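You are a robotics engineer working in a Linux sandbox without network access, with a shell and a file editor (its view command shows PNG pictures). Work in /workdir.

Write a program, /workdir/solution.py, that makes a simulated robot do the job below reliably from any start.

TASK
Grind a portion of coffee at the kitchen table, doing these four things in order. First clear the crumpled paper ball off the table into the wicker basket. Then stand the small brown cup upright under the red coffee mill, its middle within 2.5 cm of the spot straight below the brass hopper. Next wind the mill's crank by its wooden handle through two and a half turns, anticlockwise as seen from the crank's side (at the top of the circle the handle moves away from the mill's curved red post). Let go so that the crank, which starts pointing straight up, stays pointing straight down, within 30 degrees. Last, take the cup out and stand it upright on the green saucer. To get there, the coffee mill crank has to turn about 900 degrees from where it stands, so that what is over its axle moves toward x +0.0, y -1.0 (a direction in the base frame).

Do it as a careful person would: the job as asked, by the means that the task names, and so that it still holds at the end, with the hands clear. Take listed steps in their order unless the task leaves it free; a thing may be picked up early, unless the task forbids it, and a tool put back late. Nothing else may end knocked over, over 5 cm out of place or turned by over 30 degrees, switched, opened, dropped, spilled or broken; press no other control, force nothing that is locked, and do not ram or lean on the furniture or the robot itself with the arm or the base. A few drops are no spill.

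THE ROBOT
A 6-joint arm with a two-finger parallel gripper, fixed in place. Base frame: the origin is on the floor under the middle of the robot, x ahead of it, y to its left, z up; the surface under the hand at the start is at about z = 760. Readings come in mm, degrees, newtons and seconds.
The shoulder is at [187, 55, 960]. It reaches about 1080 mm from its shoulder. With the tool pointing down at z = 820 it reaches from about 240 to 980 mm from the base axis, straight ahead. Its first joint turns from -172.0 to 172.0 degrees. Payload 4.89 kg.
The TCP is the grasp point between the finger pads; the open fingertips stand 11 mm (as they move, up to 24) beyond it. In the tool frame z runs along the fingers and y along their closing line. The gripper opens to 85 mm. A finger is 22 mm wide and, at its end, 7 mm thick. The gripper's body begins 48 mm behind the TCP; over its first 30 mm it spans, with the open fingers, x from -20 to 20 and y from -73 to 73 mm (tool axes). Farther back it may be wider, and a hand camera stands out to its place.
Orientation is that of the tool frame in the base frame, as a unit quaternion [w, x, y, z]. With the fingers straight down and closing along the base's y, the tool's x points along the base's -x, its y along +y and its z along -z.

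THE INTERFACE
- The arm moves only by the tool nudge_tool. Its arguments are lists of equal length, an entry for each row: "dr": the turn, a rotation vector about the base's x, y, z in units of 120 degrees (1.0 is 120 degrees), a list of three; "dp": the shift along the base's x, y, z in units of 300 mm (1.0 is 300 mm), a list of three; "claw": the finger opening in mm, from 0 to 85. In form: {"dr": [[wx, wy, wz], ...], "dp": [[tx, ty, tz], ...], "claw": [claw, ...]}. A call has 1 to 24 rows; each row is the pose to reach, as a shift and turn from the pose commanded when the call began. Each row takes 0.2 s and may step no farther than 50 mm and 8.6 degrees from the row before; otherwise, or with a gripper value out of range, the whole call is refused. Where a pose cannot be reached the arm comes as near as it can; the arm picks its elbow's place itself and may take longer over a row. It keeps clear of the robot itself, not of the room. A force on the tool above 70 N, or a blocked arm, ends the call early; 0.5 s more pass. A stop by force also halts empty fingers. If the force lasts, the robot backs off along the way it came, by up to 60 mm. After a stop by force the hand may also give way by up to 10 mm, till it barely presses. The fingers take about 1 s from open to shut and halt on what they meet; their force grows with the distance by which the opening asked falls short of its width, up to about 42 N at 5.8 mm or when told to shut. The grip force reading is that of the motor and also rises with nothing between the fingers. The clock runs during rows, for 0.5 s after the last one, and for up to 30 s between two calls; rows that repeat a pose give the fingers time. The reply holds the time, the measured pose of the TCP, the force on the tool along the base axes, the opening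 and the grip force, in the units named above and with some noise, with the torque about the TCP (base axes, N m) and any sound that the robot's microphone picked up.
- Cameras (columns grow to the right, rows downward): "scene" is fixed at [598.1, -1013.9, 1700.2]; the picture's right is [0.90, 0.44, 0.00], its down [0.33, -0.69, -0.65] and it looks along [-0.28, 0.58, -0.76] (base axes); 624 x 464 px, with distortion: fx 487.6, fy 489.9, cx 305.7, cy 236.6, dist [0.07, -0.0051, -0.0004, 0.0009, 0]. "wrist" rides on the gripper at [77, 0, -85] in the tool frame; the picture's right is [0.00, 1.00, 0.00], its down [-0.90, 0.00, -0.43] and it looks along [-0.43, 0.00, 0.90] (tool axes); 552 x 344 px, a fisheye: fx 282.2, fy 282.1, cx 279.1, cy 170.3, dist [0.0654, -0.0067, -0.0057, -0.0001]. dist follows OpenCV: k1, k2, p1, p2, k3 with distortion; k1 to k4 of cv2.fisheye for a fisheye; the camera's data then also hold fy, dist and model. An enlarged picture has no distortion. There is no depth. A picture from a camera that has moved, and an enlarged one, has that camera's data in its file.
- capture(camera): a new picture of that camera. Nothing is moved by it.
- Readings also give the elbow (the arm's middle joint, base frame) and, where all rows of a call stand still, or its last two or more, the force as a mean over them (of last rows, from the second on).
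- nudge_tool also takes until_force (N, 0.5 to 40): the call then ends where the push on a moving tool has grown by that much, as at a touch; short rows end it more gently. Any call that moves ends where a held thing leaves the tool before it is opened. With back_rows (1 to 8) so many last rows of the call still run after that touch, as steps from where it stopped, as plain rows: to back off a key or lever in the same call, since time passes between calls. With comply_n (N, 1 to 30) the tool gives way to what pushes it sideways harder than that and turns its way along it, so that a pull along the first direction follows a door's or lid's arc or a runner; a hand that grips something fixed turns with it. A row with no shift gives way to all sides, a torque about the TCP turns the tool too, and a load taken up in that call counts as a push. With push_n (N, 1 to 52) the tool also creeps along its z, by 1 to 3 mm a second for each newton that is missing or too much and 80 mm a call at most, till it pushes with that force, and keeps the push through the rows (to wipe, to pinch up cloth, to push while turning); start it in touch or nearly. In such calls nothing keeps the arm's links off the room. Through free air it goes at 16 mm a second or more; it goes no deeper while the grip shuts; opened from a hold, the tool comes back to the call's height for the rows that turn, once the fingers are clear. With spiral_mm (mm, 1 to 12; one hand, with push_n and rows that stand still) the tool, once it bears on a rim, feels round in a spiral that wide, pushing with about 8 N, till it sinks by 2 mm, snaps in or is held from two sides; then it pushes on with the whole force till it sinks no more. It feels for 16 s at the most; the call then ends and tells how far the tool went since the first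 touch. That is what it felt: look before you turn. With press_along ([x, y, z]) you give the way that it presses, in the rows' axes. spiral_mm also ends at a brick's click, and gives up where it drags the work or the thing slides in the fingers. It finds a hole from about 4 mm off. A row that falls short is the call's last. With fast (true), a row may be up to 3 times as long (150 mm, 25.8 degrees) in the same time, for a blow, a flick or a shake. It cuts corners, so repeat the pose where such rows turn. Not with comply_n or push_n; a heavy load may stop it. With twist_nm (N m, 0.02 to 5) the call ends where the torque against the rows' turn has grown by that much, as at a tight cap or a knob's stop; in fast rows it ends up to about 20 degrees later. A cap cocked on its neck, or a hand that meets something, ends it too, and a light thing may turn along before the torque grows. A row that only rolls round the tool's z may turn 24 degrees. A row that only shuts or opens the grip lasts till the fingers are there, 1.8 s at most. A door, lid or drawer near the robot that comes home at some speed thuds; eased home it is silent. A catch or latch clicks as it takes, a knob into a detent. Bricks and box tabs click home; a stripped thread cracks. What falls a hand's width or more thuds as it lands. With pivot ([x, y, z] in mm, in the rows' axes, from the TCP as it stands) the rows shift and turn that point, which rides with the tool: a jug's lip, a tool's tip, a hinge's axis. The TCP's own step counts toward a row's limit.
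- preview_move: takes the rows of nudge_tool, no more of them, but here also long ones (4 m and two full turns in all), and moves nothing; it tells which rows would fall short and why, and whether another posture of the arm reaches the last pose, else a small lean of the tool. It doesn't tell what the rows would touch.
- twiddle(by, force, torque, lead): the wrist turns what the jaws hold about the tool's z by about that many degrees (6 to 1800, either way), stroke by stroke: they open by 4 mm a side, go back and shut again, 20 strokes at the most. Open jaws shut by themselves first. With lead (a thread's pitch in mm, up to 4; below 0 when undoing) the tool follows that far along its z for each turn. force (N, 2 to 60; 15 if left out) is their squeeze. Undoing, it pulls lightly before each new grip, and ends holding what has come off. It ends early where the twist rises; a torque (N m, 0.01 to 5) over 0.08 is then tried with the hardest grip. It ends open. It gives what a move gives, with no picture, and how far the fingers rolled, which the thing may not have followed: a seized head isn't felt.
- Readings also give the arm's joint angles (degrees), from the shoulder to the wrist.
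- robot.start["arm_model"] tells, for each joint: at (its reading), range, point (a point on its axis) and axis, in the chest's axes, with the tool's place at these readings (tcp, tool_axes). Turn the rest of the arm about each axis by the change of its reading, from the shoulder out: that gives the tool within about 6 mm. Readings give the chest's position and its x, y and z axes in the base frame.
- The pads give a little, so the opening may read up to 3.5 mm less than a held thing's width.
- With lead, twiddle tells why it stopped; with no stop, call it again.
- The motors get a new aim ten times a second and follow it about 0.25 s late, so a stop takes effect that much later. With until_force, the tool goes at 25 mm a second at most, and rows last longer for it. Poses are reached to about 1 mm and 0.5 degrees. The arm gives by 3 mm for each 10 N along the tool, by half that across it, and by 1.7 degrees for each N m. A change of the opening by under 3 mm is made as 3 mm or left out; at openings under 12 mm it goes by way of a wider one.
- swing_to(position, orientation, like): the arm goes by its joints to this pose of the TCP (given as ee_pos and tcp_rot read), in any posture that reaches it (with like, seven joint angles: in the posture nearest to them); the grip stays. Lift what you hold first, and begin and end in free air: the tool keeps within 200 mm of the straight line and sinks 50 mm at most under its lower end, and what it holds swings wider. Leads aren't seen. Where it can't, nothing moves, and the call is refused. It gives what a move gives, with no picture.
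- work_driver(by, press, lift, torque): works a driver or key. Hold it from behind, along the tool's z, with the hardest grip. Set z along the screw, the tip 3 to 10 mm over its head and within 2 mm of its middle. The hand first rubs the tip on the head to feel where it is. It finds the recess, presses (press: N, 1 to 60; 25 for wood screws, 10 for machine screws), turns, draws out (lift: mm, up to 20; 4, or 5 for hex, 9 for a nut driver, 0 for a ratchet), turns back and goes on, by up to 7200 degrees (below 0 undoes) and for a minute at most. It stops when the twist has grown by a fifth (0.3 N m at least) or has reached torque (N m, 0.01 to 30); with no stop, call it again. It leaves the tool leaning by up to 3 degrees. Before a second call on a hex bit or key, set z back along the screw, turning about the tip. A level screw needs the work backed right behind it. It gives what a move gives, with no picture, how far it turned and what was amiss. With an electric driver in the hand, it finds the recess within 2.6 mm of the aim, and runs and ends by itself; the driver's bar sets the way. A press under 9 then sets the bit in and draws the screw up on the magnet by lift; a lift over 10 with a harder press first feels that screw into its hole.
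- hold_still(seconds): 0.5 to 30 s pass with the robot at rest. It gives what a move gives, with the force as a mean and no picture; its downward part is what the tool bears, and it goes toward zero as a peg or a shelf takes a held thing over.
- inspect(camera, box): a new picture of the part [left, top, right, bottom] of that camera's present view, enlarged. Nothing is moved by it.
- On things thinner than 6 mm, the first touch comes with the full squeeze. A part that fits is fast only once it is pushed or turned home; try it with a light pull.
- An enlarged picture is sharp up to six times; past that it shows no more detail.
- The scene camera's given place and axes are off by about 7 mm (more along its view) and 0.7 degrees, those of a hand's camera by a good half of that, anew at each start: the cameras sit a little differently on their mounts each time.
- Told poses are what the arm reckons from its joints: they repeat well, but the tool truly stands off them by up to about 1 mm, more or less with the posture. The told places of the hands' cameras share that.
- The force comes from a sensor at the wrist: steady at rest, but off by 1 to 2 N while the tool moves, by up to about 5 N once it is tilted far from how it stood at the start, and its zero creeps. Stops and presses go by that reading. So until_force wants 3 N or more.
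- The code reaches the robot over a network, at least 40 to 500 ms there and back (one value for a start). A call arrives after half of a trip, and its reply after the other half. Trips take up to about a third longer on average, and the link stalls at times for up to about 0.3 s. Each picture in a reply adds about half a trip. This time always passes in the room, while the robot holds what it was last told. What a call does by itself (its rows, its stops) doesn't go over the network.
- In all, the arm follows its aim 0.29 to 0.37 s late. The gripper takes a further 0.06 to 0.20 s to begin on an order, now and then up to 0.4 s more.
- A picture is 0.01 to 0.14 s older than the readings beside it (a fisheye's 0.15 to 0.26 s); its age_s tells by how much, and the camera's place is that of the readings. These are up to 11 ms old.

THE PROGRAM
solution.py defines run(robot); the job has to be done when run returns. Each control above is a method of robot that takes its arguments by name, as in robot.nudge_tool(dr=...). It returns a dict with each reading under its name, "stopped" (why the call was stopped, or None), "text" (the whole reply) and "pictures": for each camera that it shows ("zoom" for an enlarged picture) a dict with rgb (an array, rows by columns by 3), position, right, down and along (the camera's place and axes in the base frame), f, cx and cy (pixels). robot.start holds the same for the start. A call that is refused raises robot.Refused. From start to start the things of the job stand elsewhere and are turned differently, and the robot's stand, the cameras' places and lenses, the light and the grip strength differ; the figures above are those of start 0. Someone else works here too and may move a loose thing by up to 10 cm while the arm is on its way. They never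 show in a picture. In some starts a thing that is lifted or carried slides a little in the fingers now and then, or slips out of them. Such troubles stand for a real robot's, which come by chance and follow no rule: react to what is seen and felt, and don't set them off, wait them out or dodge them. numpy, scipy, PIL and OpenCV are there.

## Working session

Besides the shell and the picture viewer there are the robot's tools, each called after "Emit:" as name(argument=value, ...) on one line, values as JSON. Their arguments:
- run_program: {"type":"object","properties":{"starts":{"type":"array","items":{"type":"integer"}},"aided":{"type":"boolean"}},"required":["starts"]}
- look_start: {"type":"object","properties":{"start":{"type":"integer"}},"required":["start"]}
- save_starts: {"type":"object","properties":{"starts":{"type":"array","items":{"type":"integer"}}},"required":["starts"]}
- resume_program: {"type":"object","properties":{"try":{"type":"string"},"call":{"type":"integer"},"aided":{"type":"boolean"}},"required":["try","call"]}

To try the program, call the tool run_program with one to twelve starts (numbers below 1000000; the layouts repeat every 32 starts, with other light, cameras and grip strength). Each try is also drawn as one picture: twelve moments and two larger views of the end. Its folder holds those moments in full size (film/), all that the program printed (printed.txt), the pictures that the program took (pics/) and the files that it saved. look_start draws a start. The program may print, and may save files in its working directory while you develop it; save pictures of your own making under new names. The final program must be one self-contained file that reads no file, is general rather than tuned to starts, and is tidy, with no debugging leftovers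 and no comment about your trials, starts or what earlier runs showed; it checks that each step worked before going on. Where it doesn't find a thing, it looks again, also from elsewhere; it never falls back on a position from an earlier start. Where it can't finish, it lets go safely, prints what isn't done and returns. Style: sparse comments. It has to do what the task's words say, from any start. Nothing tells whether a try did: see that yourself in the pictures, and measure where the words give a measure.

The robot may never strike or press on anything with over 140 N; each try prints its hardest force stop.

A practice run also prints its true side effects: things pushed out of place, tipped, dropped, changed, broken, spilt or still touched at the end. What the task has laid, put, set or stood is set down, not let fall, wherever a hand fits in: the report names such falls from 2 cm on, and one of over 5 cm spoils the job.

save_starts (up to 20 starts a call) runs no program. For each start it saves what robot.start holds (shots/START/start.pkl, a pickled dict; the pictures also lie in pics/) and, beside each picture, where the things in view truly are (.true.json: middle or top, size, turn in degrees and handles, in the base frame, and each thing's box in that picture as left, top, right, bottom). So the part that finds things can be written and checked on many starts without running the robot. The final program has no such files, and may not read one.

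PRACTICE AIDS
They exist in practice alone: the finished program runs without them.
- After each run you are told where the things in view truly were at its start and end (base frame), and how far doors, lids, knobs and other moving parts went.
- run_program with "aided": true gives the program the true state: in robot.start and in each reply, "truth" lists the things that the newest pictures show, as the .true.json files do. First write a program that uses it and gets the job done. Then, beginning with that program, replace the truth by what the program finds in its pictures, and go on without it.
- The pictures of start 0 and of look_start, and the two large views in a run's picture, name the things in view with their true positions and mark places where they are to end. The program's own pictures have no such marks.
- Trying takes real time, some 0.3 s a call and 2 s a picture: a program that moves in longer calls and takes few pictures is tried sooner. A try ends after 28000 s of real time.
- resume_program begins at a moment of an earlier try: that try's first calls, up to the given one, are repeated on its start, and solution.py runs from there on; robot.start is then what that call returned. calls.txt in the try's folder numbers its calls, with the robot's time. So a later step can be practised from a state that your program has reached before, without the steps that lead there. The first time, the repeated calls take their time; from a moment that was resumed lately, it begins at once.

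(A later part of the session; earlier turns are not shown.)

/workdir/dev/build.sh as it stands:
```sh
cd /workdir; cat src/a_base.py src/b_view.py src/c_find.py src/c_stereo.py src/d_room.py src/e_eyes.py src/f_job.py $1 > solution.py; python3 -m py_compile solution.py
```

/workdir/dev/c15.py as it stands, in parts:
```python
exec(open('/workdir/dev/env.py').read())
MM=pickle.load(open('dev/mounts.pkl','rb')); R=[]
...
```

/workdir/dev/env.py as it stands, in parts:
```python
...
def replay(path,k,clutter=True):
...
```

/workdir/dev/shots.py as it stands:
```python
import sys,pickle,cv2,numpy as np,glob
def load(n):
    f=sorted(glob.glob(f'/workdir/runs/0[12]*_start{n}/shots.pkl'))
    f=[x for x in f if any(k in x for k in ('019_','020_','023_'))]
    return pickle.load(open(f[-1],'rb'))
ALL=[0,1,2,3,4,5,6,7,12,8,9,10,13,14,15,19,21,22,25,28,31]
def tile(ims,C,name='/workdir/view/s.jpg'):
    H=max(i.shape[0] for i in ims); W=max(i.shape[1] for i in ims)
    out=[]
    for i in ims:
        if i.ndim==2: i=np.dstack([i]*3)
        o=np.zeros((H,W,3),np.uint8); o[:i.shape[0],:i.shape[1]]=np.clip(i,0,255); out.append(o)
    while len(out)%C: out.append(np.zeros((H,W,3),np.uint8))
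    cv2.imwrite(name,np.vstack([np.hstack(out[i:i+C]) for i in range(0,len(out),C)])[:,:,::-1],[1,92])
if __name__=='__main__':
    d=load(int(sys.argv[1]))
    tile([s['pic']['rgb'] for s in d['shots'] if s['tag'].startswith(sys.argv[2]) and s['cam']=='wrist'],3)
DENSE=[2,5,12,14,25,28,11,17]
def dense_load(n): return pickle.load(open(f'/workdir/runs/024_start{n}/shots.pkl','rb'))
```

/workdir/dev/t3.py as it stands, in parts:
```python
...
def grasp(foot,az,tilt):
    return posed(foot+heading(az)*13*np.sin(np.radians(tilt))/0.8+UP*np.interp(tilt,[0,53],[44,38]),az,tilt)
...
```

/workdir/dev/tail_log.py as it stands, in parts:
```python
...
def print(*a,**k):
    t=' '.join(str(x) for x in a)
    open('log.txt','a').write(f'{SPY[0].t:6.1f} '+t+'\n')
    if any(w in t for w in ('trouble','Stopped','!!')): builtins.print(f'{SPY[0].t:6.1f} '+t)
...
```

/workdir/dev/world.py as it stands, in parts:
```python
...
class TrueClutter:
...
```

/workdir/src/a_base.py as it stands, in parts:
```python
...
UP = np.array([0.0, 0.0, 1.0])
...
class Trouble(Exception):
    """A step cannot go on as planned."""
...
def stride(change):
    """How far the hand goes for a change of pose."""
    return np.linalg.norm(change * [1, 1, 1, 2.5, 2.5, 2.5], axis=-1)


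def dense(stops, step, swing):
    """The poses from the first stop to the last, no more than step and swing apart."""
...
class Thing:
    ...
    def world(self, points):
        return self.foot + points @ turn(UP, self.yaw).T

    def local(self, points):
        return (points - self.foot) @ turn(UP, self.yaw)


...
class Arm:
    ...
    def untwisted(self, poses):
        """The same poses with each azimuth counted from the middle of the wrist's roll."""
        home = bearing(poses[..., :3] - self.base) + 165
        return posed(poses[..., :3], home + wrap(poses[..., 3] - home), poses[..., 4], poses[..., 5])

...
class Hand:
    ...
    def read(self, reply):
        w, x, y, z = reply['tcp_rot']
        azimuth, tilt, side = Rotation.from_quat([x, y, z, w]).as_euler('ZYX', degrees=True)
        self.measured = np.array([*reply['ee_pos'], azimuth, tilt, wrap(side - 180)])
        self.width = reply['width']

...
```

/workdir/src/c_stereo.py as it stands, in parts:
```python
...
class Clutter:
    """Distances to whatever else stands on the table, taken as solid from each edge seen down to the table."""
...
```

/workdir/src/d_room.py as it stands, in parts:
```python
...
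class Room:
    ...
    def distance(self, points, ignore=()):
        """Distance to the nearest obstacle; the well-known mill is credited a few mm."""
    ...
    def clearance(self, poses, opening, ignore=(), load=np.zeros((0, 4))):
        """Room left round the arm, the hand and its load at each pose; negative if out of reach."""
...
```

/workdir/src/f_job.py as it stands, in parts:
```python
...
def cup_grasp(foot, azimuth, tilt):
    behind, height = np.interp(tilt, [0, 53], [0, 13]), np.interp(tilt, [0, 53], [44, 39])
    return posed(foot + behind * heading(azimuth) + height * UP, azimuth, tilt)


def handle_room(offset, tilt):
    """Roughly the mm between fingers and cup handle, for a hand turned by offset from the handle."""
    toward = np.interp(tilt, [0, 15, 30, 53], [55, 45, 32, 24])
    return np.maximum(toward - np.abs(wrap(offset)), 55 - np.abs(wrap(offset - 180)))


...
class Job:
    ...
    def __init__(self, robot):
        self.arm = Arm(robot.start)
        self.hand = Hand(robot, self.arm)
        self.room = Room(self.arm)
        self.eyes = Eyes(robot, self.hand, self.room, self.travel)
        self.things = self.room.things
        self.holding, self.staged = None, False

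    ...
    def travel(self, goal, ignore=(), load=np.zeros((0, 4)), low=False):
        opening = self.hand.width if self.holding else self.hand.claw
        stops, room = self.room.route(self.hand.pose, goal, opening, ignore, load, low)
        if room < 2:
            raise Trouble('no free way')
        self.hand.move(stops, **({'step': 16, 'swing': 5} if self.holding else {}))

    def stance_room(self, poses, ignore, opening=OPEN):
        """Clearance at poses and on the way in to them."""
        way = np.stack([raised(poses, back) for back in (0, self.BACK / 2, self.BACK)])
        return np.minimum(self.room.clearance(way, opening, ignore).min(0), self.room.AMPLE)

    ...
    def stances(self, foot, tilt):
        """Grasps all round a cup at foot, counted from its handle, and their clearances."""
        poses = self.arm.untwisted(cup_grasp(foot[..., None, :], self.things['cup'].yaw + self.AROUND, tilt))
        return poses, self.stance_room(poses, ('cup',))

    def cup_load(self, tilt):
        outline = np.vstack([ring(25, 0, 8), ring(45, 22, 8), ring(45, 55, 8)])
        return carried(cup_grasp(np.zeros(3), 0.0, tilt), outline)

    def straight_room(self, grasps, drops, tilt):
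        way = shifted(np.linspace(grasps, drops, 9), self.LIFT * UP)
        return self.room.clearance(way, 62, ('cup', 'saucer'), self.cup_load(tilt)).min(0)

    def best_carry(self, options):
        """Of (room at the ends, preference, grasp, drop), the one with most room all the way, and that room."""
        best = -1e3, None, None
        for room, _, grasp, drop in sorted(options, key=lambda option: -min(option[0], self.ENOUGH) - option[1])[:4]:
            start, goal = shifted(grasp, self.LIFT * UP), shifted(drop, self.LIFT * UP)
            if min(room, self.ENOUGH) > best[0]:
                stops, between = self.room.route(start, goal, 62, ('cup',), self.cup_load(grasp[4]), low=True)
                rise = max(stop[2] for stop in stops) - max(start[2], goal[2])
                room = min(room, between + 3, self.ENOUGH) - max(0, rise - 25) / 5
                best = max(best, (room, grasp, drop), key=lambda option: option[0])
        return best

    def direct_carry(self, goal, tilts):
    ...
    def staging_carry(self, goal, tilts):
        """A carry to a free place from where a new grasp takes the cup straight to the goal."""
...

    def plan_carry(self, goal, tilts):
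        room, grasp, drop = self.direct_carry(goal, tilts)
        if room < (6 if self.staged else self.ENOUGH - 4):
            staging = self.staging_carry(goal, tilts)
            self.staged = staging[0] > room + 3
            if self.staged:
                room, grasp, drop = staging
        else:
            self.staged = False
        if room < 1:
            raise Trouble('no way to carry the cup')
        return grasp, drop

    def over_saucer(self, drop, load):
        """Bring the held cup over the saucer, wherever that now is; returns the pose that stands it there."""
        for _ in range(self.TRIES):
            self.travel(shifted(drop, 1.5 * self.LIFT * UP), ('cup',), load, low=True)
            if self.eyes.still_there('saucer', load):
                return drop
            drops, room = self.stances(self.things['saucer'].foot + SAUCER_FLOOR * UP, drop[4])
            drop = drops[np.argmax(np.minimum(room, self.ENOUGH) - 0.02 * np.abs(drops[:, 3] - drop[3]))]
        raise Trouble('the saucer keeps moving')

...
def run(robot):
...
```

View /workdir/view/s.jpg

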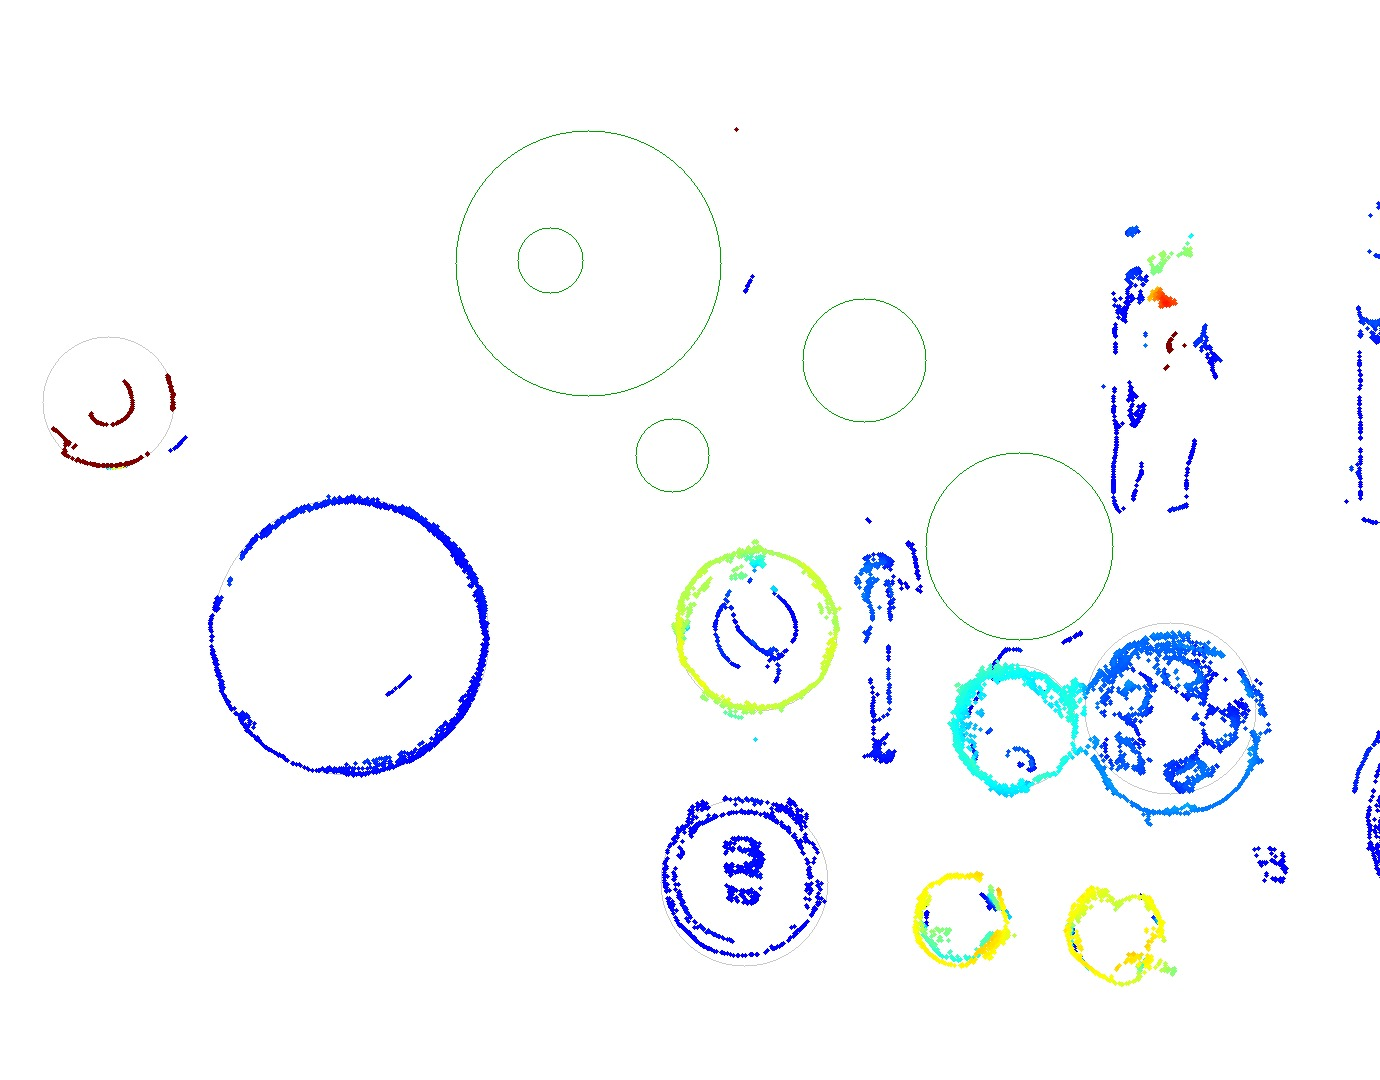

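```bash
cd /workdir; ps aux --sort=-%cpu | head -5 | cut -c1-200; free -m; cat > /tmp/t.py <<'E'
exec(open('/workdir/dev/env.py').read())
import cProfile,pstats
cProfile.run("job,d,views=replay('runs/025_start0',28)",'/tmp/prof')
pstats.Stats('/tmp/prof').sort_stats('tottime').print_stats(8)
pickle.dump(job.room.clutter.__dict__,open('/tmp/cl.pkl','wb'))
E
export OMP_NUM_THREADS=1 OPENBLAS_NUM_THREADS=1 OPENCV_FOR_THREADS_NUM=1; time timeout 500 python3 /tmp/t.py | cut -c1-150
```

```text
USER       PID %CPU %MEM    VSZ   RSS TTY      STAT START   TIME COMMAND
agent     5048 10.0  0.1   7112  4216 ?        R    04:11   0:00 ps aux --sort=-%cpu
root      4880  0.6  0.0      0     0 ?        I    03:54   0:06 [kdamond.0]
root         1  0.4  0.2  62316 11384 ?        S<Ll 01:25   0:45 /process_api --firecracker-init --addr 0.0.0.0:2024 --max-ws-buffer-size 32768 --block-local-connections --log-vsock-port 5002 --contro
               total        used        free      shared  buff/cache   available
Mem:            3984         333        3643          13         230        3650
Swap:              0           0           0
Sat Dec 26 04:12:19 2026    /tmp/prof

         290752 function calls (290744 primitive calls) in 51.356 seconds

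   Ordered by: internal time
   List reduced from 280 to 8 due to restriction <8>

   ncalls  tottime  percall  cumtime  percall filename:lineno(function)
    19890   24.761    0.001   24.761    0.001 {remap}
     9900    6.349    0.001    6.349    0.001 {built-in method numpy._core._multiarray_umath.c_einsum}
       18    3.938    0.219   39.484    2.194 /workdir/src/c_stereo.py:28(edge_points)
     9918    3.700    0.000   27.984    0.003 /workdir/src/c_stereo.py:23(patches)
       18    2.255    0.125    5.710    0.317 /workdir/src/c_stereo.py:10(__init__)
        1    1.488    1.488    1.488    1.488 {built-in method scipy.ndimage._nd_image.euclidean_feature_transform}
    10103    1.208    0.000    1.208    0.000 {method 'astype' of 'numpy.ndarray' objects}


real	0m53.197s
user	0m46.787s
sys	0m6.242s
```

```bash
cd /workdir && cat > /tmp/t.py <<'E'
exec(open('/workdir/dev/env.py').read())
job,d,views=replay('runs/025_start0',29,False)
c=Clutter.__new__(Clutter); c.__dict__=pickle.load(open('/tmp/cl.pkl','rb')); job.room.clutter=c
m=job.things['mill']
P=m.local(c.points); near=(P[:,0]>-420)&(P[:,0]<190)&(P[:,1]>-100)
print(np.round(P[near]))
for cl in (c,TrueClutter(m)):
    job.room.clutter=cl
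    print(job.things['cup'].yaw-m.yaw, m.local(job.things['cup'].foot))
    g,r=job.stances(job.things['cup'].foot,53); h=handle_room(job.AROUND,53)
    print([(round((g[i,3]-m.yaw)%360),round(float(r[i])),round(float(h[i]))) for i in range(60) if min(r[i],h[i])>-15])
    print(job.direct_carry(m.foot,(53,)))
    print(job.staging_carry(m.foot,(53,)))
E
export OMP_NUM_THREADS=1 OPENBLAS_NUM_THREADS=1 OPENCV_FOR_THREADS_NUM=1; time timeout 500 python3 /tmp/t.py | cut -c1-550
```

```text
[[-106.  192.  288.]
 [-106.  192.  288.]
 [-106.  192.  288.]
 [-106.  192.  288.]
 [-106.  192.  288.]
 [-106.  192.  288.]
 [ -98.   59.   19.]
 [ -97.   62.   19.]
 [ -95.   65.   19.]
 [ -95.   66.   19.]
 [ -99.   58.   19.]
 [ -97.   61.   19.]
 [ -95.   66.   19.]
 [ -93.   70.   19.]
 [ -99.   57.   19.]
 [ -99.   58.   19.]]
3.8942911441237205 [-160.24  -78.92    0.  ]
[(202, -9, 37), (208, -3, 31), (214, 4, 25), (220, 10, 19), (226, 6, 13), (232, 4, 7), (238, -3, 1), (244, -6, -5), (250, -10, -11), (328, -10, -12), (334, -5, -6)]
(np.float64(3.7082862854003906), array([ 301.59, -534.84,  799.  ,  231.95,   53.  ,    0.  ]), array([ 460.73, -454.86,  799.  ,  225.95,   53.  ,    0.  ]))
(np.float64(9.887046436296004), array([ 309.6 , -524.6 ,  804.  ,  147.95,    0.  ,    0.  ]), array([ 309.85, -525.67,  804.  ,  147.95,    0.  ,    0.  ]))
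3.8942911441237205 [-160.24  -78.92    0.  ]
[(202, -9, 37), (208, -3, 31), (214, 4, 25), (220, 12, 19), (226, 8, 13), (232, 4, 7), (238, -4, 1), (244, -8, -5), (250, -12, -11), (328, -13, -12), (334, -13, -6)]
(np.float64(4.104972839355469), array([ 301.59, -534.84,  799.  ,  231.95,   53.  ,    0.  ]), array([ 460.73, -454.86,  799.  ,  225.95,   53.  ,    0.  ]))
(np.float64(9.887046436296004), array([ 309.6 , -524.6 ,  804.  ,  147.95,    0.  ,    0.  ]), array([ 309.85, -525.67,  804.  ,  147.95,    0.  ,    0.  ]))
real	0m21.745s
user	0m18.639s
sys	0m2.339s
```

```bash
cd /workdir && grep -E "take|set down|look cup" runs/019_start0/log.txt; cat > /tmp/t.py <<'E'
exec(open('/workdir/dev/env.py').read())
job,d,views=replay('runs/025_start0',26,False)
c=Clutter.__new__(Clutter); c.__dict__=pickle.load(open('/tmp/cl.pkl','rb')); job.room.clutter=c
m=job.things['mill']
print(m.local(job.arm.base))
for cl in (c,TrueClutter(m)):
    job.room.clutter=cl
    print(job.things['cup'].yaw-m.yaw, m.local(job.things['cup'].foot))
    print(job.direct_carry(m.foot,(53,)))
    r=job.staging_carry(m.foot,(53,)); print(r, m.local(r[2][:3]))
    for az in (208,214,220,226):
        places=m.world(np.moveaxis(np.mgrid[-200:101:20,-140:81:20,0:1][...,0],0,-1).astype(float))
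        g=job.arm.untwisted(cup_grasp(places,az+m.yaw,53)); drop=job.arm.untwisted(cup_grasp(m.foot,az+m.yaw,53))
        room=job.stance_room(g,('cup',)); st=job.straight_room(g.reshape(-1,6),drop,53).reshape(room.shape)
        free=job.room.distance(places+15*UP,('cup',))>60
        if az in (208,220): print(az); print(np.where(free,np.minimum(room,st+3),-99).T[::-1,:10].round().astype(int))
E
export OMP_NUM_THREADS=1 OPENBLAS_NUM_THREADS=1 OPENCV_FOR_THREADS_NUM=1; time timeout 500 python3 /tmp/t.py | cut -c1-550
```

```text
[-409.32  446.03  200.1 ]
291.9424073805877 [-44.26 -77.35   0.  ]
(-1000.0, None, None)
(np.float64(9.879609747019225), array([ 425.79, -525.84,  802.87,  274.  ,   12.  ,    0.  ]), array([ 312.7 , -526.39,  802.87,  -14.  ,   12.  ,    0.  ])) [-157.14  -80.71   42.87]
208
[[-99 -99 -99 -99 -99 -99 -99 -99 -99 -99]
 [-99 -99 -99 -99 -99 -99 -99 -99 -99 -99]
 [-99 -99 -99 -99 -99 -99 -99 -99 -99 -99]
 [-99 -99 -99 -99 -99 -99 -99 -99 -99 -99]
 [-99 -99 -99 -99 -99 -99 -99 -27 -12   3]
 [-99 -99 -99 -99 -99 -27 -27 -13   1  14]
 [-99 -99 -99 -99 -99 -23 -12   1  12  15]
 [-99 -99 -99 -19 -14  -5   0  -5  -3   4]
 [-12  -8  -4   0  -4 -10 -15 -15 -15 -10]
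 [ -3   0   4  -4 -99 -99 -99 -99 -99 -99]
 [  3   5 -99 -99 -99 -99 -99 -99 -99 -99]
 [  0 -99 -99 -99 -99 -99 -99 -99 -99 -99]]
220
[[-99 -99 -99 -99 -99 -99 -99 -99 -99 -99]
 [-99 -99 -99 -99 -99 -99 -99 -99 -99 -99]
 [-99 -99 -99 -99 -99 -99 -99 -99 -99 -99]
 [-99 -99 -99 -99 -99 -99 -99 -99 -99 -99]
 [-99 -99 -99 -99 -99 -99 -99 -17  -1  15]
 [-99 -99 -99 -99 -99 -27 -16  -3  11  20]
 [-99 -99 -99 -99 -99 -12  -1   4  12  11]
 [-99 -99 -99  -6  -1  -4 -10  -5  -4   0]
 [ -1   4  10  -3 -10 -15 -10 -15 -10 -15]
 [  5   7  -1 -15 -99 -99 -99 -99 -99 -99]
 [  5  -1 -99 -99 -99 -99 -99 -99 -99 -99]
 [ -5 -99 -99 -99 -99 -99 -99 -99 -99 -99]]
291.9424073805877 [-44.26 -77.35   0.  ]
(-1000.0, None, None)
(np.float64(10.212252678712215), array([ 425.79, -525.84,  802.87,  274.  ,   12.  ,    0.  ]), array([ 407.21, -486.96,  802.87,  208.  ,   12.  ,    0.  ])) [-62.6  -41.38  42.87]
208
[[-99 -99 -99 -99 -99 -99 -99 -99 -99 -99]
 [-99 -99 -99 -99 -99 -99 -99 -99 -99 -99]
 [-99 -99 -99 -99 -99 -99 -99 -99 -99 -99]
 [-99 -99 -99 -99 -99 -99 -99 -99 -99 -99]
 [-99 -99 -99 -99 -99 -99 -26 -27 -12   3]
 [-99 -99 -99 -99 -99 -27 -27 -13   1  14]
 [-99 -99 -99 -99 -99 -23 -12   1  15  15]
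 [-99 -99 -99 -19 -14  -5   5   0  -2   2]
 [-12  -8  -4   0  -2 -12 -14 -14 -13 -13]
 [ -3   0   4  -4 -99 -99 -99 -99 -25 -21]
 [  3   4 -99 -99 -99 -99 -99 -99 -99 -99]
 [ -2 -99 -99 -99 -99 -99 -99 -99 -99 -99]]
220
[[-99 -99 -99 -99 -99 -99 -99 -99 -99 -99]
 [-99 -99 -99 -99 -99 -99 -99 -99 -99 -99]
 [-99 -99 -99 -99 -99 -99 -99 -99 -99 -99]
 [-99 -99 -99 -99 -99 -99 -99 -99 -99 -99]
 [-99 -99 -99 -99 -99 -99 -28 -17  -1  15]
 [-99 -99 -99 -99 -99 -27 -16  -3  11  20]
 [-99 -99 -99 -99 -99 -12  -1  10  13  10]
 [-99 -99 -99  -6  -1  -1  -6  -7  -4  -2]
 [ -1   4  10  -2 -10 -16 -20 -17 -13 -19]
 [  4   9  -1 -17 -99 -99 -99 -99 -25 -31]
 [  4  -2 -99 -99 -99 -99 -99 -99 -99 -99]
 [ -5 -99 -99 -99 -99 -99 -99 -99 -99 -99]]grep: runs/019_start0/log.txt: No such file or directory

real	0m19.315s
user	0m15.685s
sys	0m2.363s
```

```bash
cd /workdir && cat > /tmp/t.py <<'E'
exec(open('/workdir/dev/env.py').read())
job,d,views=replay('runs/025_start0',29,False)
c=Clutter.__new__(Clutter); c.__dict__=pickle.load(open('/tmp/cl.pkl','rb')); job.room.clutter=c
m=job.things['mill']
_r=job.room.route
def route(start,goal,*a,**k):
    r=_r(start,goal,*a,**k); L=lambda p: np.round([*m.local(p[:3]),p[3]-m.yaw])
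    print(L(start),[L(p) for p in r[0]],round(r[1],1),'straight',job.room.clearance(np.linspace(start,goal,25),*a).round()); return r
job.room.route=route
print(job.direct_carry(m.foot,(53,)))
E
export OMP_NUM_THREADS=1 OPENBLAS_NUM_THREADS=1 OPENCV_FOR_THREADS_NUM=1; time timeout 500 python3 /tmp/t.py | cut -c1-550
```

```text
[-170.  -87.   55.  220.] [array([-174., -100.,  136.,  220.]), array([-113.,  -79.,  123.,  206.]), array([ -9.,  -9.,  55., 226.])] 13.4 straight [17. 15. 13. 11.  9.  8.  8.  7.  8.  8.  9. 10. 12. 13. 14. 16. 18. 20. 22. 24. 26. 29. 30. 24. 18.]
[-169.  -88.   55.  226.] [array([-133.,  -81.,  101.,  226.]), array([-73., -60.,  88., 209.]), array([ -9.,  -9.,  55., 226.])] 14.6 straight [17. 15. 10.  8. 10.  6.  9.  9. 10. 11.  9. 12. 14. 16. 17. 18. 20. 22. 24. 26. 28. 30. 30. 24. 18.]
[-171.  -86.   55.  214.] [array([-171.,  -86.,  115.,  214.]), array([-90., -48., 115., 220.]), array([ -9.,  -9.,  55., 226.])] 8.7 straight [11.  9.  7.  6.  5.  4.  4.  4.  4.  5.  6.  7.  8.  9. 11. 13. 15. 17. 20. 22. 25. 28. 31. 24. 18.]
[-168.  -89.   55.  232.] [array([-168.,  -89.,   80.,  232.]), array([-89., -49.,  80., 229.]), array([ -9.,  -9.,  55., 226.])] 9.0 straight [ 8.  7.  4.  6.  2.  6.  8.  8.  8.  9.  8. 12. 14. 17. 19. 21. 22. 22. 22. 25. 27. 27. 30. 24. 18.]
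(np.float64(3.7082862854003906), array([ 301.59, -534.84,  799.  ,  231.95,   53.  ,    0.  ]), array([ 460.73, -454.86,  799.  ,  225.95,   53.  ,    0.  ]))
real	0m10.405s
user	0m8.775s
sys	0m1.068s
```

```bash
cd /workdir && python3 - <<'E'
p='src/d_room.py'; s=open(p).read()
a=s.index("    def route(")
s=s[:a]+'''    def route(self, start, goal, opening, ignore=(), load=np.zeros((0, 4)), headroom=280):
        """Stops that lead from start to goal, and the least clearance once a cramped start is left."""
        cramp = max(0.0, self.TIGHT - self.clearance(start, opening, ignore, load))
        low, high = sorted((start[2], goal[2]))

        def room_at(poses):
            return self.clearance(poses, opening, ignore, load) + cramp * (stride(poses - start) < 45)

        def cost(vias):
            ends = np.broadcast_to([start, goal], vias.shape)
            stops = np.concatenate([ends[:, :1], vias, ends[:, 1:]], 1)
            legs = np.diff(stops, axis=1)
            samples = stops[:, :3, None] + np.linspace(0, 1, 14)[:, None] * legs[:, :, None]
            lack = np.maximum(self.AMPLE - room_at(samples), 0)
            return (stride(legs) * (1 + (lack ** 2).mean(-1) / 25)).sum(1) + lack.max((1, 2)) ** 2

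        pool = [np.linspace(start, goal, 4)[1:3]]
        for rise in np.unique(np.minimum((0, 25, 60, 110, 180, 280), headroom)):
            for shares in ((0, 1), (0, 0.5), (0.5, 1), (0.25, 0.75)):
                vias = start + np.outer(shares, goal - start)
                vias[:, 2] = high + rise
                pool.append(vias)
        pool = np.array(pool)
        costs = cost(pool)
        random = np.random.default_rng(0)
        for spread in (0, 90, 70, 50, 35, 20, 10):
            if spread:
                tries = pool[np.argsort(costs)[:4]].repeat(14, 0)
                tries += random.normal(size=tries.shape) * spread * [1, 1, 0.4, 0.5, 0, 0]
                tries[..., 2] = np.clip(tries[..., 2], low, high + headroom)
                pool, costs = np.concatenate([pool, tries]), np.concatenate([costs, cost(tries)])
            stops = [*pool[np.argmin(costs)], goal]
            room = room_at(dense([start, *stops], 8, 4))
            if room.min() >= min(self.AMPLE, room[0], room[-1]) - 3:
                break
        return stops, room.min()

    def low_route(self, start, goal, opening, ignore, load):
        """The lowest route with room enough, so that a load that slips has not far to fall."""
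        enough = min(self.TIGHT, self.clearance(goal, opening, ignore, load)) - 3
        for headroom in (15, 40, 90, 280):
            stops, room = self.route(start, goal, opening, ignore, load, headroom)
            if room > enough:
                break
        return stops, room
'''
open(p,'w').write(s)
p='src/f_job.py'; s=open(p).read()
s=s.replace("stops, room = self.room.route(self.hand.pose, goal, opening, ignore, load, low)","stops, room = (self.room.low_route if low else self.room.route)(self.hand.pose, goal, opening, ignore, load)")
s=s.replace("self.room.route(start, goal, 62, ('cup',), self.cup_load(grasp[4]), low=True)","self.room.low_route(start, goal, 62, ('cup',), self.cup_load(grasp[4]))")
a=s.index("    def plan_carry("); b=s.index("    def over_saucer")
s=s[:a]+'''    def plan_carry(self, goal, tilts):
        """Grasp and drop for a carry to the goal or, where that is too cramped, to a place on the way."""
        best, staged, self.staged = self.direct_carry(goal, tilts), self.staged, 0
        if best[0] < (self.ENOUGH - 4, 6, 1)[min(staged, 2)]:
            staging = self.staging_carry(goal, tilts)
            if staging[0] > best[0] + 3:
                best, self.staged = staging, staged + 1
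        if best[0] < 1:
            raise Trouble('no way to carry the cup')
        return best[1:]

'''+s[b:]
s=s.replace("self.holding, self.staged = None, False","self.holding, self.staged = None, 0")
open(p,'w').write(s)
E
sh dev/build.sh dev/tail_log.py; python3 /tmp/b.py
```

```text
py 1.118354320526123
remap 0.003053774833679199
alloc 0.11239664554595948
```

Emit:
run_program(starts=[0,16,18], aided=true)

```text
start 0: the program ran to its end; ended at 481 s after 229 calls; force stops 0; side effects: none; picture: runs/026_start0/film.png
truly, at the start (base frame, mm): paper ball middle [220.0, -781.0, 778.0], turned 56.0 degrees; wicker basket middle [240.0, -365.0, 812.0], turned -101.0 degrees; coffee cup middle [430.0, -530.0, 789.0], turned -63.0 degrees; spot under the coffee mill top [470.0, -445.0, 760.0], turned 0.0 degrees; coffee mill crank middle [550.0, -445.0, 963.0], turned to 0.0 degrees (shut 0.0, open 360.0); glass saucer middle [600.0, -600.0, 771.0], turned 0.0 degrees; nutcracker lever middle [730.0, -410.0, 950.0], turned to 0.0 degrees (shut 0.0, open 76.0)
truly, at the end (base frame, mm): paper ball middle [236.0, -384.0, 784.0], turned 48.0 degrees; wicker basket middle [240.0, -365.0, 812.0], turned -101.0 degrees; coffee cup middle [613.0, -592.0, 796.0], turned 28.0 degrees; spot under the coffee mill top [470.0, -445.0, 760.0], turned 0.0 degrees; coffee mill crank middle [550.0, -443.0, 867.0], turned to 902.0 degrees (shut 0.0, open 360.0); glass saucer middle [600.0, -600.0, 771.0], turned 0.0 degrees; nutcracker lever middle [730.0, -410.0, 950.0], turned to 0.0 degrees (shut 0.0, open 76.0); sugar bowl middle [595.0, -750.0, 791.0], turned 0.0 degrees; pestle middle [484.0, -695.0, 776.0], turned 0.0 degrees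; walnut middle [698.0, -726.0, 782.0], turned -126.0 degrees; walnut middle [741.0, -706.0, 780.0], turned 163.0 degrees; walnut middle [698.0, -774.0, 781.0], turned -54.0 degrees; mortar middle [380.0, -670.0, 804.0], turned 0.0 degrees; clay dish middle [730.0, -750.0, 778.0], turned 0.0 degrees; nutcracker middle [730.0, -447.0, 801.0], turned 0.0 degrees; walnut middle [770.0, -750.0, 781.0], turned 90.0 degrees
truly, parts that move: coffee mill crank turns from 0 (shut) to 360 (open) degrees: 0 at the start, 0 to 902 on the way, 902 at the end; nutcracker lever turns from 0 (shut) to 76 (open) degrees: 0 at the start, 0 to 0 on the way, 0 at the end; pastry press lever turns from 0 (shut) to 76 (open) degrees: 0 at the start, 0 to 0 on the way, 0 at the end
 465.1 trouble: the saucer is not in sight

start 16: the program ran to its end; ended at 479 s after 211 calls; force stops 0; side effects: none; picture: runs/026_start16/film.png
truly, at the start (base frame, mm): paper ball middle [735.0, 157.0, 778.0], turned -168.0 degrees; wicker basket middle [371.0, 34.0, 812.0], turned 10.0 degrees; coffee cup middle [365.0, 262.0, 789.0], turned -20.0 degrees; spot under the coffee mill top [445.0, 370.0, 760.0], turned 90.0 degrees; coffee mill crank middle [445.0, 450.0, 963.0], turned to 0.0 degrees (shut 0.0, open 360.0); glass saucer middle [600.0, 500.0, 771.0], turned 90.0 degrees; nutcracker lever middle [410.0, 630.0, 950.0], turned to 0.0 degrees (shut 0.0, open 76.0)
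truly, at the end (base frame, mm): paper ball middle [352.0, 12.0, 784.0], turned -150.0 degrees; wicker basket middle [371.0, 34.0, 812.0], turned 10.0 degrees; coffee cup middle [607.0, 495.0, 796.0], turned -38.0 degrees; spot under the coffee mill top [445.0, 370.0, 760.0], turned 90.0 degrees; coffee mill crank middle [444.0, 450.0, 867.0], turned to 901.1 degrees (shut 0.0, open 360.0); glass saucer middle [600.0, 500.0, 771.0], turned 90.0 degrees; nutcracker lever middle [410.0, 630.0, 950.0], turned to 0.0 degrees (shut 0.0, open 76.0); sugar bowl middle [750.0, 495.0, 791.0], turned 90.0 degrees; pestle middle [695.0, 384.0, 776.0], turned 90.0 degrees; walnut middle [726.0, 598.0, 782.0], turned -36.0 degrees; walnut middle [706.0, 641.0, 780.0], turned -107.0 degrees; walnut middle [774.0, 598.0, 781.0], turned 36.0 degrees; mortar middle [670.0, 280.0, 804.0], turned 90.0 degrees; clay dish middle [750.0, 630.0, 778.0], turned 90.0 degrees; nutcracker middle [447.0, 630.0, 801.0], turned 90.0 degrees; walnut middle [750.0, 670.0, 781.0], turned -180.0 degrees
truly, parts that move: coffee mill crank turns from 0 (shut) to 360 (open) degrees: 0 at the start, 0 to 901.1 on the way, 901.1 at the end; nutcracker lever turns from 0 (shut) to 76 (open) degrees: 0 at the start, 0 to 0 on the way, 0 at the end; pastry press lever turns from 0 (shut) to 76 (open) degrees: 0 at the start, 0 to 0 on the way, 0 at the end
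 173.0 trouble: the cup has moved

start 18: the program ran to its end; ended at 195 s after 151 calls; force stops 0; side effects: none; picture: runs/026_start18/film.png
truly, at the start (base frame, mm): paper ball middle [152.0, -835.0, 778.0], turned -44.0 degrees; wicker basket middle [-12.0, -497.0, 812.0], turned -71.0 degrees; coffee cup middle [212.0, -508.0, 789.0], turned 99.0 degrees; spot under the coffee mill top [370.0, -545.0, 760.0], turned 0.0 degrees; coffee mill crank middle [450.0, -545.0, 963.0], turned to 0.0 degrees (shut 0.0, open 360.0); glass saucer middle [500.0, -700.0, 771.0], turned 0.0 degrees
truly, at the end (base frame, mm): paper ball middle [152.0, -835.0, 778.0], turned -44.0 degrees; wicker basket middle [-12.0, -497.0, 812.0], turned -71.0 degrees; coffee cup middle [212.0, -508.0, 789.0], turned 99.0 degrees; spot under the coffee mill top [370.0, -545.0, 760.0], turned 0.0 degrees; coffee mill crank middle [450.0, -545.0, 963.0], turned to 0.0 degrees (shut 0.0, open 360.0); glass saucer middle [500.0, -700.0, 771.0], turned 0.0 degrees; kitchen roll middle [-260.0, -580.0, 880.0], turned 0.0 degrees
truly, parts that move: coffee mill crank turns from 0 (shut) to 360 (open) degrees: 0 at the start, 0 to 0 on the way, 0 at the end; nutcracker lever turns from 0 (shut) to 76 (open) degrees: 0 at the start, 0 to 0 on the way, 0 at the end; pastry press lever turns from 0 (shut) to 76 (open) degrees: 0 at the start, 0 to 0 on the way, 0 at the end
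  10.4 trouble: the arm fell short
 101.3 trouble: the arm fell short
 106.1 trouble: the arm fell short
 181.2 trouble: the arm fell short
 186.8 trouble: the arm fell short
 190.6 trouble: the arm fell short
 193.5 Stopped (the arm fell short). Not done: find the things; clear the paper ball into the basket; stand the cup under the mill; wind the crank; stand the cup on the saucer
```

```bash
cd /workdir; grep -v "^ *[0-9.]*       " runs/026_start0/log.txt | tail -22; echo; grep -B3 -A3 trouble runs/026_start0/log.txt;  echo; grep -v "^ *[0-9.]*       " runs/026_start16/log.txt; grep -B4 trouble runs/026_start16/log.txt; echo; head -30 runs/026_start18/log.txt; head -12 runs/026_start18/calls.txt | cut -c1-300
```

```text
 167.8 confirm cup at [-44. -77.   0.] err [ 0.7 -2.5  0. ] yaw -7 tilt 0 shot 26
 172.4   take cup az 260 tilt 12.0 delta -30 width 63.2
 193.8   set down dz -0.3 az 344 width 63.2
 199.9 look cup True at [-159.  -79.    0.] err [1.7 0.8 0. ] yaw -7 tilt 0 shot 27
 213.5 confirm cup at [-159.  -78.    0.] err [1.8 0.9 0. ] yaw -7 tilt 0 shot 28
 218.1   take cup az 218 tilt 53.0 delta -156 width 59.6
 228.4   set down dz 0.0 az 224 width 59.6
 236.9 look cup True at [-1. -2.  0.] err [ 0.1 -0.8  0. ] yaw -7 tilt 0 shot 29
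 397.0 look saucer True at [ 130. -156.    0.] err [-0.3 -0.9  0. ] yaw 5 tilt 0 shot 32
 402.9 look cup True at [-1. -1.  0.] err [0.3 0.9 0. ] yaw -7 tilt 0 shot 33
 420.7 confirm cup at [-1. -1.  0.] err [0.6 0.9 0. ] yaw -7 tilt 0 shot 34
 425.3   take cup az 218 tilt 53.0 delta -162 width 59.2
 430.6   set down dz 0.0 az 218 width 58.3
 439.4 look saucer True at [ 130. -155.    0.] err [ 0.1 -0.7  0. ] yaw 5 tilt 0 shot 35
 444.4 look cup True at [-39. -40.   0.] err [1.  0.1 0. ] yaw -9 tilt 0 shot 36
 451.9 confirm cup at [-39. -40.   0.] err [0.9 0.1 0. ] yaw -9 tilt 0 shot 37
 456.6   take cup az 224 tilt 25.0 delta -156 width 63.2
 465.1 trouble: the saucer is not in sight
 476.0 look saucer True at [ 130. -155.    0.] err [-0.1 -0.6  0. ] yaw 5 tilt 0 shot 39
 478.8 look cup True at [ 135. -152.    8.] err [1.3 0.1 1. ] yaw -8 tilt 0 shot 40
 478.8 All four steps are done.
 481.2 t 481.2 calls 230

 456.6   take cup az 224 tilt 25.0 delta -156 width 63.2
 465.1       match saucer 1 score 0.95
 465.1       fit {'saucer': np.float64(0.25)} 
 465.1 trouble: the saucer is not in sight
 476.0       match saucer 1 score 0.83
 476.0       fit {'saucer': np.float64(0.98)} 
 476.0 look saucer True at [ 130. -155.    0.] err [-0.1 -0.6  0. ] yaw 5 tilt 0 shot 39

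  79.8 survey mill at [0. 0. 0.] err [-0.3  0.2  0. ] yaw -0 tilt 0
  79.8 survey saucer at [ 130. -155.    0.] err [-0.4  0.4  0. ] yaw -77 tilt 0
  79.8 survey basket at [-334.   76.    0.] err [-2.3  2.2  0. ] yaw -10 tilt 0
  79.8 survey cup at [-105.   89.    0.] err [ 1.5 -0.5  0. ] yaw 16 tilt 0
  79.8 survey ball at [-215. -290.    0.] err [-0.3 -1.8  0. ] yaw 168 tilt 0
  79.8 survey cpu 78.3 shots 19
 113.5 look basket True at [-338.   76.    0.] err [-2.3 -1.8  0. ] yaw -10 tilt 0 shot 19
 118.7 look ball True at [-215. -293.    0.] err [ 2.2 -1.8  0. ] yaw 168 tilt 0 shot 20
 122.1 confirm ball at [-215. -293.    0.] err [ 2.2 -1.8  0. ] yaw 168 tilt 0 shot 21
 128.2   take ball az 168 tilt 0.0 delta -102 width 34.7
 139.4 still basket True at [-338.   76.    0.] err [-2.3 -1.8  0. ] yaw -10 tilt 0 shot 22 
 147.8   set down dz -1.7 az 168 width 35.5
 157.4 look basket True at [-334.   76.    0.] err [-2.3  2.2  0. ] yaw -10 tilt 0 shot 23
 161.4 look ball True at [-357.   89.    9.] err [3.5 0.8 3. ] yaw 150 tilt 0 shot 24
 166.0 look cup True at [-106.   89.    0.] err [ 1.1 -1.1  0. ] yaw -5 tilt 0 shot 25
 173.0 confirm cup at [-106.   89.    0.] err [ 1.1 -1.1  0. ] yaw -5 tilt 0 shot 26
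 173.0 trouble: the cup has moved
 183.9 look cup True at [-105.   89.    0.] err [ 1.1 -0.8  0. ] yaw -5 tilt 0 shot 27
 189.1 confirm cup at [-105.   89.    0.] err [ 1.1 -0.8  0. ] yaw -5 tilt 0 shot 27
 193.9   take cup az 245 tilt 53.0 delta 0 width 59.2
 201.2   set down dz 0.5 az 221 width 59.2
 207.6 look cup True at [-1.  0.  0.] err [ 1.1 -1.6  0. ] yaw -5 tilt 0 shot 28
 369.0 look saucer True at [ 130. -155.    0.] err [-0.1  0.1  0. ] yaw -77 tilt 0 shot 31
 375.5 look cup True at [-1.  2.  0.] err [-0.2 -1.6  0. ] yaw -5 tilt 0 shot 32
 406.0 confirm cup at [-1.  2.  0.] err [-0.2 -1.3  0. ] yaw -5 tilt 0 shot 33
 411.8   take cup az 227 tilt 53.0 delta 6 width 59.2
 419.3   set down dz 7.2 az 227 width 60.0
 427.6 look saucer True at [ 130. -155.    0.] err [-0.7  0.2  0. ] yaw -77 tilt 0 shot 34
 433.1 look cup True at [-127.  -27.    0.] err [ 0.3 -1.1  0. ] yaw -5 tilt 0 shot 35
 446.0 confirm cup at [-127.  -27.    0.] err [ 0.4 -1.2  0. ] yaw -5 tilt 0 shot 36
 451.5   take cup az 239 tilt 12.0 delta 18 width 64.8
 462.4 still saucer True at [ 130. -155.    0.] err [-0.7  0.2  0. ] yaw -77 tilt 0 shot 37 
 465.9   set down dz -0.5 az 245 width 64.8
 472.3 look saucer True at [ 130. -155.    0.] err [-0.4  0.   0. ] yaw -77 tilt 0 shot 38
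 475.7 look cup True at [ 130. -155.    8.] err [ 1.3 -1.5  1. ] yaw -5 tilt 0 shot 39
 475.7 All four steps are done.
 478.5 t 478.5 calls 212
 166.0 look cup True at [-106.   89.    0.] err [ 1.1 -1.1  0. ] yaw -5 tilt 0 shot 25
 173.0       match cup 1 score 0.58
 173.0       fit {'cup': np.float64(0.45)} 
 173.0 confirm cup at [-106.   89.    0.] err [ 1.1 -1.1  0. ] yaw -5 tilt 0 shot 26
 173.0 trouble: the cup has moved

   1.1       match mill 2 score 0.89
  10.4 survey mill at [0. 0. 0.] err [12.  -0.9  0. ] yaw 0 tilt 0 BIG
  10.4 survey cpu 4.9 shots 2
  10.4 trouble: the arm fell short
  36.1       match mill 4 score 0.77
 101.3 survey mill at [0. 0. 0.] err [-2.  -0.9  0. ] yaw 0 tilt 0
 101.3 survey cpu 9.6 shots 24
 101.3 trouble: the arm fell short
 106.1 survey mill at [0. 0. 0.] err [-2.  -0.9  0. ] yaw 0 tilt 0
 106.1 survey cpu 0.0 shots 24
 106.1 trouble: the arm fell short
 131.3       match mill 4 score 0.71
 181.2 survey mill at [0. 0. 0.] err [-2.  13.1  0. ] yaw 0 tilt 0 BIG
 181.2 survey cpu 6.5 shots 42
 181.2 trouble: the arm fell short
 186.8 survey mill at [0. 0. 0.] err [-2.  13.1  0. ] yaw 0 tilt 0 BIG
 186.8 survey cpu 0.1 shots 42
 186.8 trouble: the arm fell short
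 190.6 survey mill at [0. 0. 0.] err [-2.  13.1  0. ] yaw 0 tilt 0 BIG
 190.6 survey cpu 0.1 shots 42
 190.6 trouble: the arm fell short
 193.5 Stopped (the arm fell short). Not done: find the things; clear the paper ball into the basket; stand the cup under the mill; wind the crank; stand the cup on the saucer
 194.8 t 194.8 calls 152
1 1.1 s nudge_tool
2 7.7 s nudge_tool
3 8.7 s hold_still
4 8.8 s capture
5 10.4 s nudge_tool
6 11.4 s nudge_tool
7 12.3 s nudge_tool
8 13.3 s nudge_tool
9 18.9 s nudge_tool
10 19.9 s hold_still
11 20.0 s capture
12 22.1 s nudge_tool
```

```bash
cd /workdir && python3 - <<'E'
exec(open('/workdir/dev/env.py').read())
d=pickle.load(open('runs/026_start18/shots.pkl','rb'))
print(d['start']['joint angles'],d['start']['arm_model']['range'], d['start']['text'][:600])
for k,l in enumerate(d['log'][:16]): print(k,l[:5])
for s in d['shots'][:25]: print(round(s['t']),s['pose'])
for k,l in enumerate(d['log']):
    if 95<l[0]<108: print(k,l[:5])
E
```

```text
[-107.1, -8.5, 0.0, 89.2, 80.7, 89.9, -107.1] [[-170.0, 170.0], [-95.0, 112.0], [0.0, 0.0], [2.0, 164.0], [-66.0, 273.0], [-170.0, 170.0], [-175.0, 175.0]] t: 0.0
ee_pos: [63.9, -444.7, 1201.4]
tcp_rot: [0.001, 0.0, 1.0, 0.0]
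force: [0.0, 0.0, 0.0]
ft_torque: [0.0, 0.0, 0.0]
width: 85.0
grasp_force: 0.0
joint angles: [-107.1, -8.5, 0.0, 89.2, 80.7, 89.9, -107.1]
elbow: [84.9, 58.0, 1380.0]
chest position: [-0.0, 0.1, 960.0]
chest axes: [[1.0, 0.0, 0.0], [0.0, 1.0, 0.0], [0.0, 0.0, 1.0]]
0 (0.0, [63.9, -444.7, 1201.4], 85.0, [0.0, 0.0, 0.0], None)
1 (1.1, [63.9, -444.7, 1201.3], 85.0, [0.0, -0.1, 0.2], None)
2 (7.7, [-28.5, -549.6, 1190.1], 85.0, [0.2, 0.3, 0.0], None)
3 (8.7, [-28.4, -549.5, 1190.2], 85.0, [0.4, 0.2, 0.0], None)
4 (8.7, [-28.4, -549.5, 1190.2], None, None, None)
5 (10.4, [-25.1, -538.4, 1190.0], 85.0, [0.3, -0.7, -0.1], None)
6 (11.4, [-25.0, -538.4, 1190.0], 85.0, [-0.2, -0.6, 0.0], None)
7 (12.3, [-25.0, -538.4, 1190.0], 85.0, [0.1, -0.5, 0.0], None)
8 (13.3, [-25.0, -538.4, 1190.0], 85.0, [-0.2, -0.5, -0.4], None)
9 (18.9, [627.4, -39.0, 1190.1], 85.0, [-0.2, 0.1, -0.6], None)
10 (19.9, [626.9, -39.1, 1190.0], 85.0, [-0.1, 0.1, -0.4], None)
11 (19.9, [626.9, -39.1, 1190.0], None, None, None)
12 (22.1, [600.2, -33.9, 1190.4], 85.0, [0.8, -0.4, 0.3], None)
13 (23.1, [600.3, -34.2, 1190.3], 85.0, [1.0, 0.1, 0.1], None)
14 (23.1, [600.3, -34.2, 1190.3], None, None, None)
15 (25.3, [582.5, -12.9, 1190.2], 85.0, [0.1, -0.3, -0.3], None)
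0 [  63.9  -444.7  1201.4   180.      0.11    0.  ]
9 [ -28.4  -549.5  1190.2  -174.95    2.98    0.13]
20 [ 626.9   -39.1  1190.    -79.94    2.95   -0.23]
23 [ 600.3   -34.2  1190.3  -119.95    3.04   -0.23]
26 [ 582.5   -12.9  1190.2  -159.84    2.96   -0.29]
30 [ 583.     14.2  1190.    160.07    2.86   -0.27]
33 [ 600.2    35.3  1190.1   120.25    2.91   -0.22]
36 [ 626.9    39.9  1190.4    79.93    2.92   -0.09]
47 [ 563.4  -566.   1190.2    28.6     2.83    0.01]
51 [ 542.9  -547.9  1190.3    68.56    2.83    0.12]
54 [ 515.4  -547.7  1190.2   108.64    2.8    -0.03]
57 [ 494.2  -564.2  1190.1   148.64    2.98   -0.  ]
60 [ 488.6  -591.4  1190.4  -171.52    3.01   -0.24]
64 [ 501.7  -614.9  1190.1  -131.33    2.87    0.04]
68 [ 222.6  -703.   1189.9  -153.63    2.78   -0.29]
72 [ 218.9  -676.1  1190.2   166.2     2.96   -0.36]
75 [ 234.5  -652.7  1190.1   126.1     3.02   -0.12]
78 [ 261.1  -645.7  1190.4    86.35    2.99   -0.18]
82 [ 285.7  -656.4  1190.1    46.3     3.03   -0.08]
86 [ 297.6  -681.   1190.2     5.96    2.99   -0.07]
90 [  36.8  -556.1  1189.8   -16.46    2.76   -0.17]
94 [  34.7  -529.2  1189.9    23.42    2.74   -0.25]
97 [  15.6  -509.9  1190.     63.4     2.95   -0.2 ]
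100 [ -11.   -506.3  1189.8   103.64    3.04   -0.21]
116 [ 627.     38.7  1190.6    80.03    3.03    0.3 ]
70 (95.8, [15.5, -510.0, 1190.1], 85.0, [0.4, 0.0, 0.1], None)
71 (96.8, [15.6, -509.9, 1190.0], 85.0, [0.5, 0.3, -0.4], None)
72 (96.8, [15.6, -509.9, 1190.0], None, None, None)
73 (99.0, [-11.0, -506.4, 1189.9], 85.0, [0.8, -0.2, 0.1], None)
74 (100.0, [-11.0, -506.3, 1189.8], 85.0, [0.8, -0.1, -0.1], None)
75 (100.0, [-11.0, -506.3, 1189.8], None, None, None)
76 (101.3, [-16.4, -509.7, 1189.8], 85.0, [0.4, -0.3, -0.1], None)
77 (102.3, [-16.4, -509.6, 1189.9], 85.0, [0.5, 0.0, 0.0], None)
78 (104.0, [-16.9, -508.5, 1210.3], 85.0, [0.4, -0.3, -0.4], None)
79 (104.9, [-16.8, -508.6, 1210.4], 85.0, [0.1, -0.2, -0.6], None)
80 (106.1, [7.0, -487.9, 1208.8], 85.0, [-0.5, -0.8, 0.1], None)
81 (107.0, [6.8, -488.0, 1208.8], 85.0, [-0.3, -0.5, 0.1], None)
```

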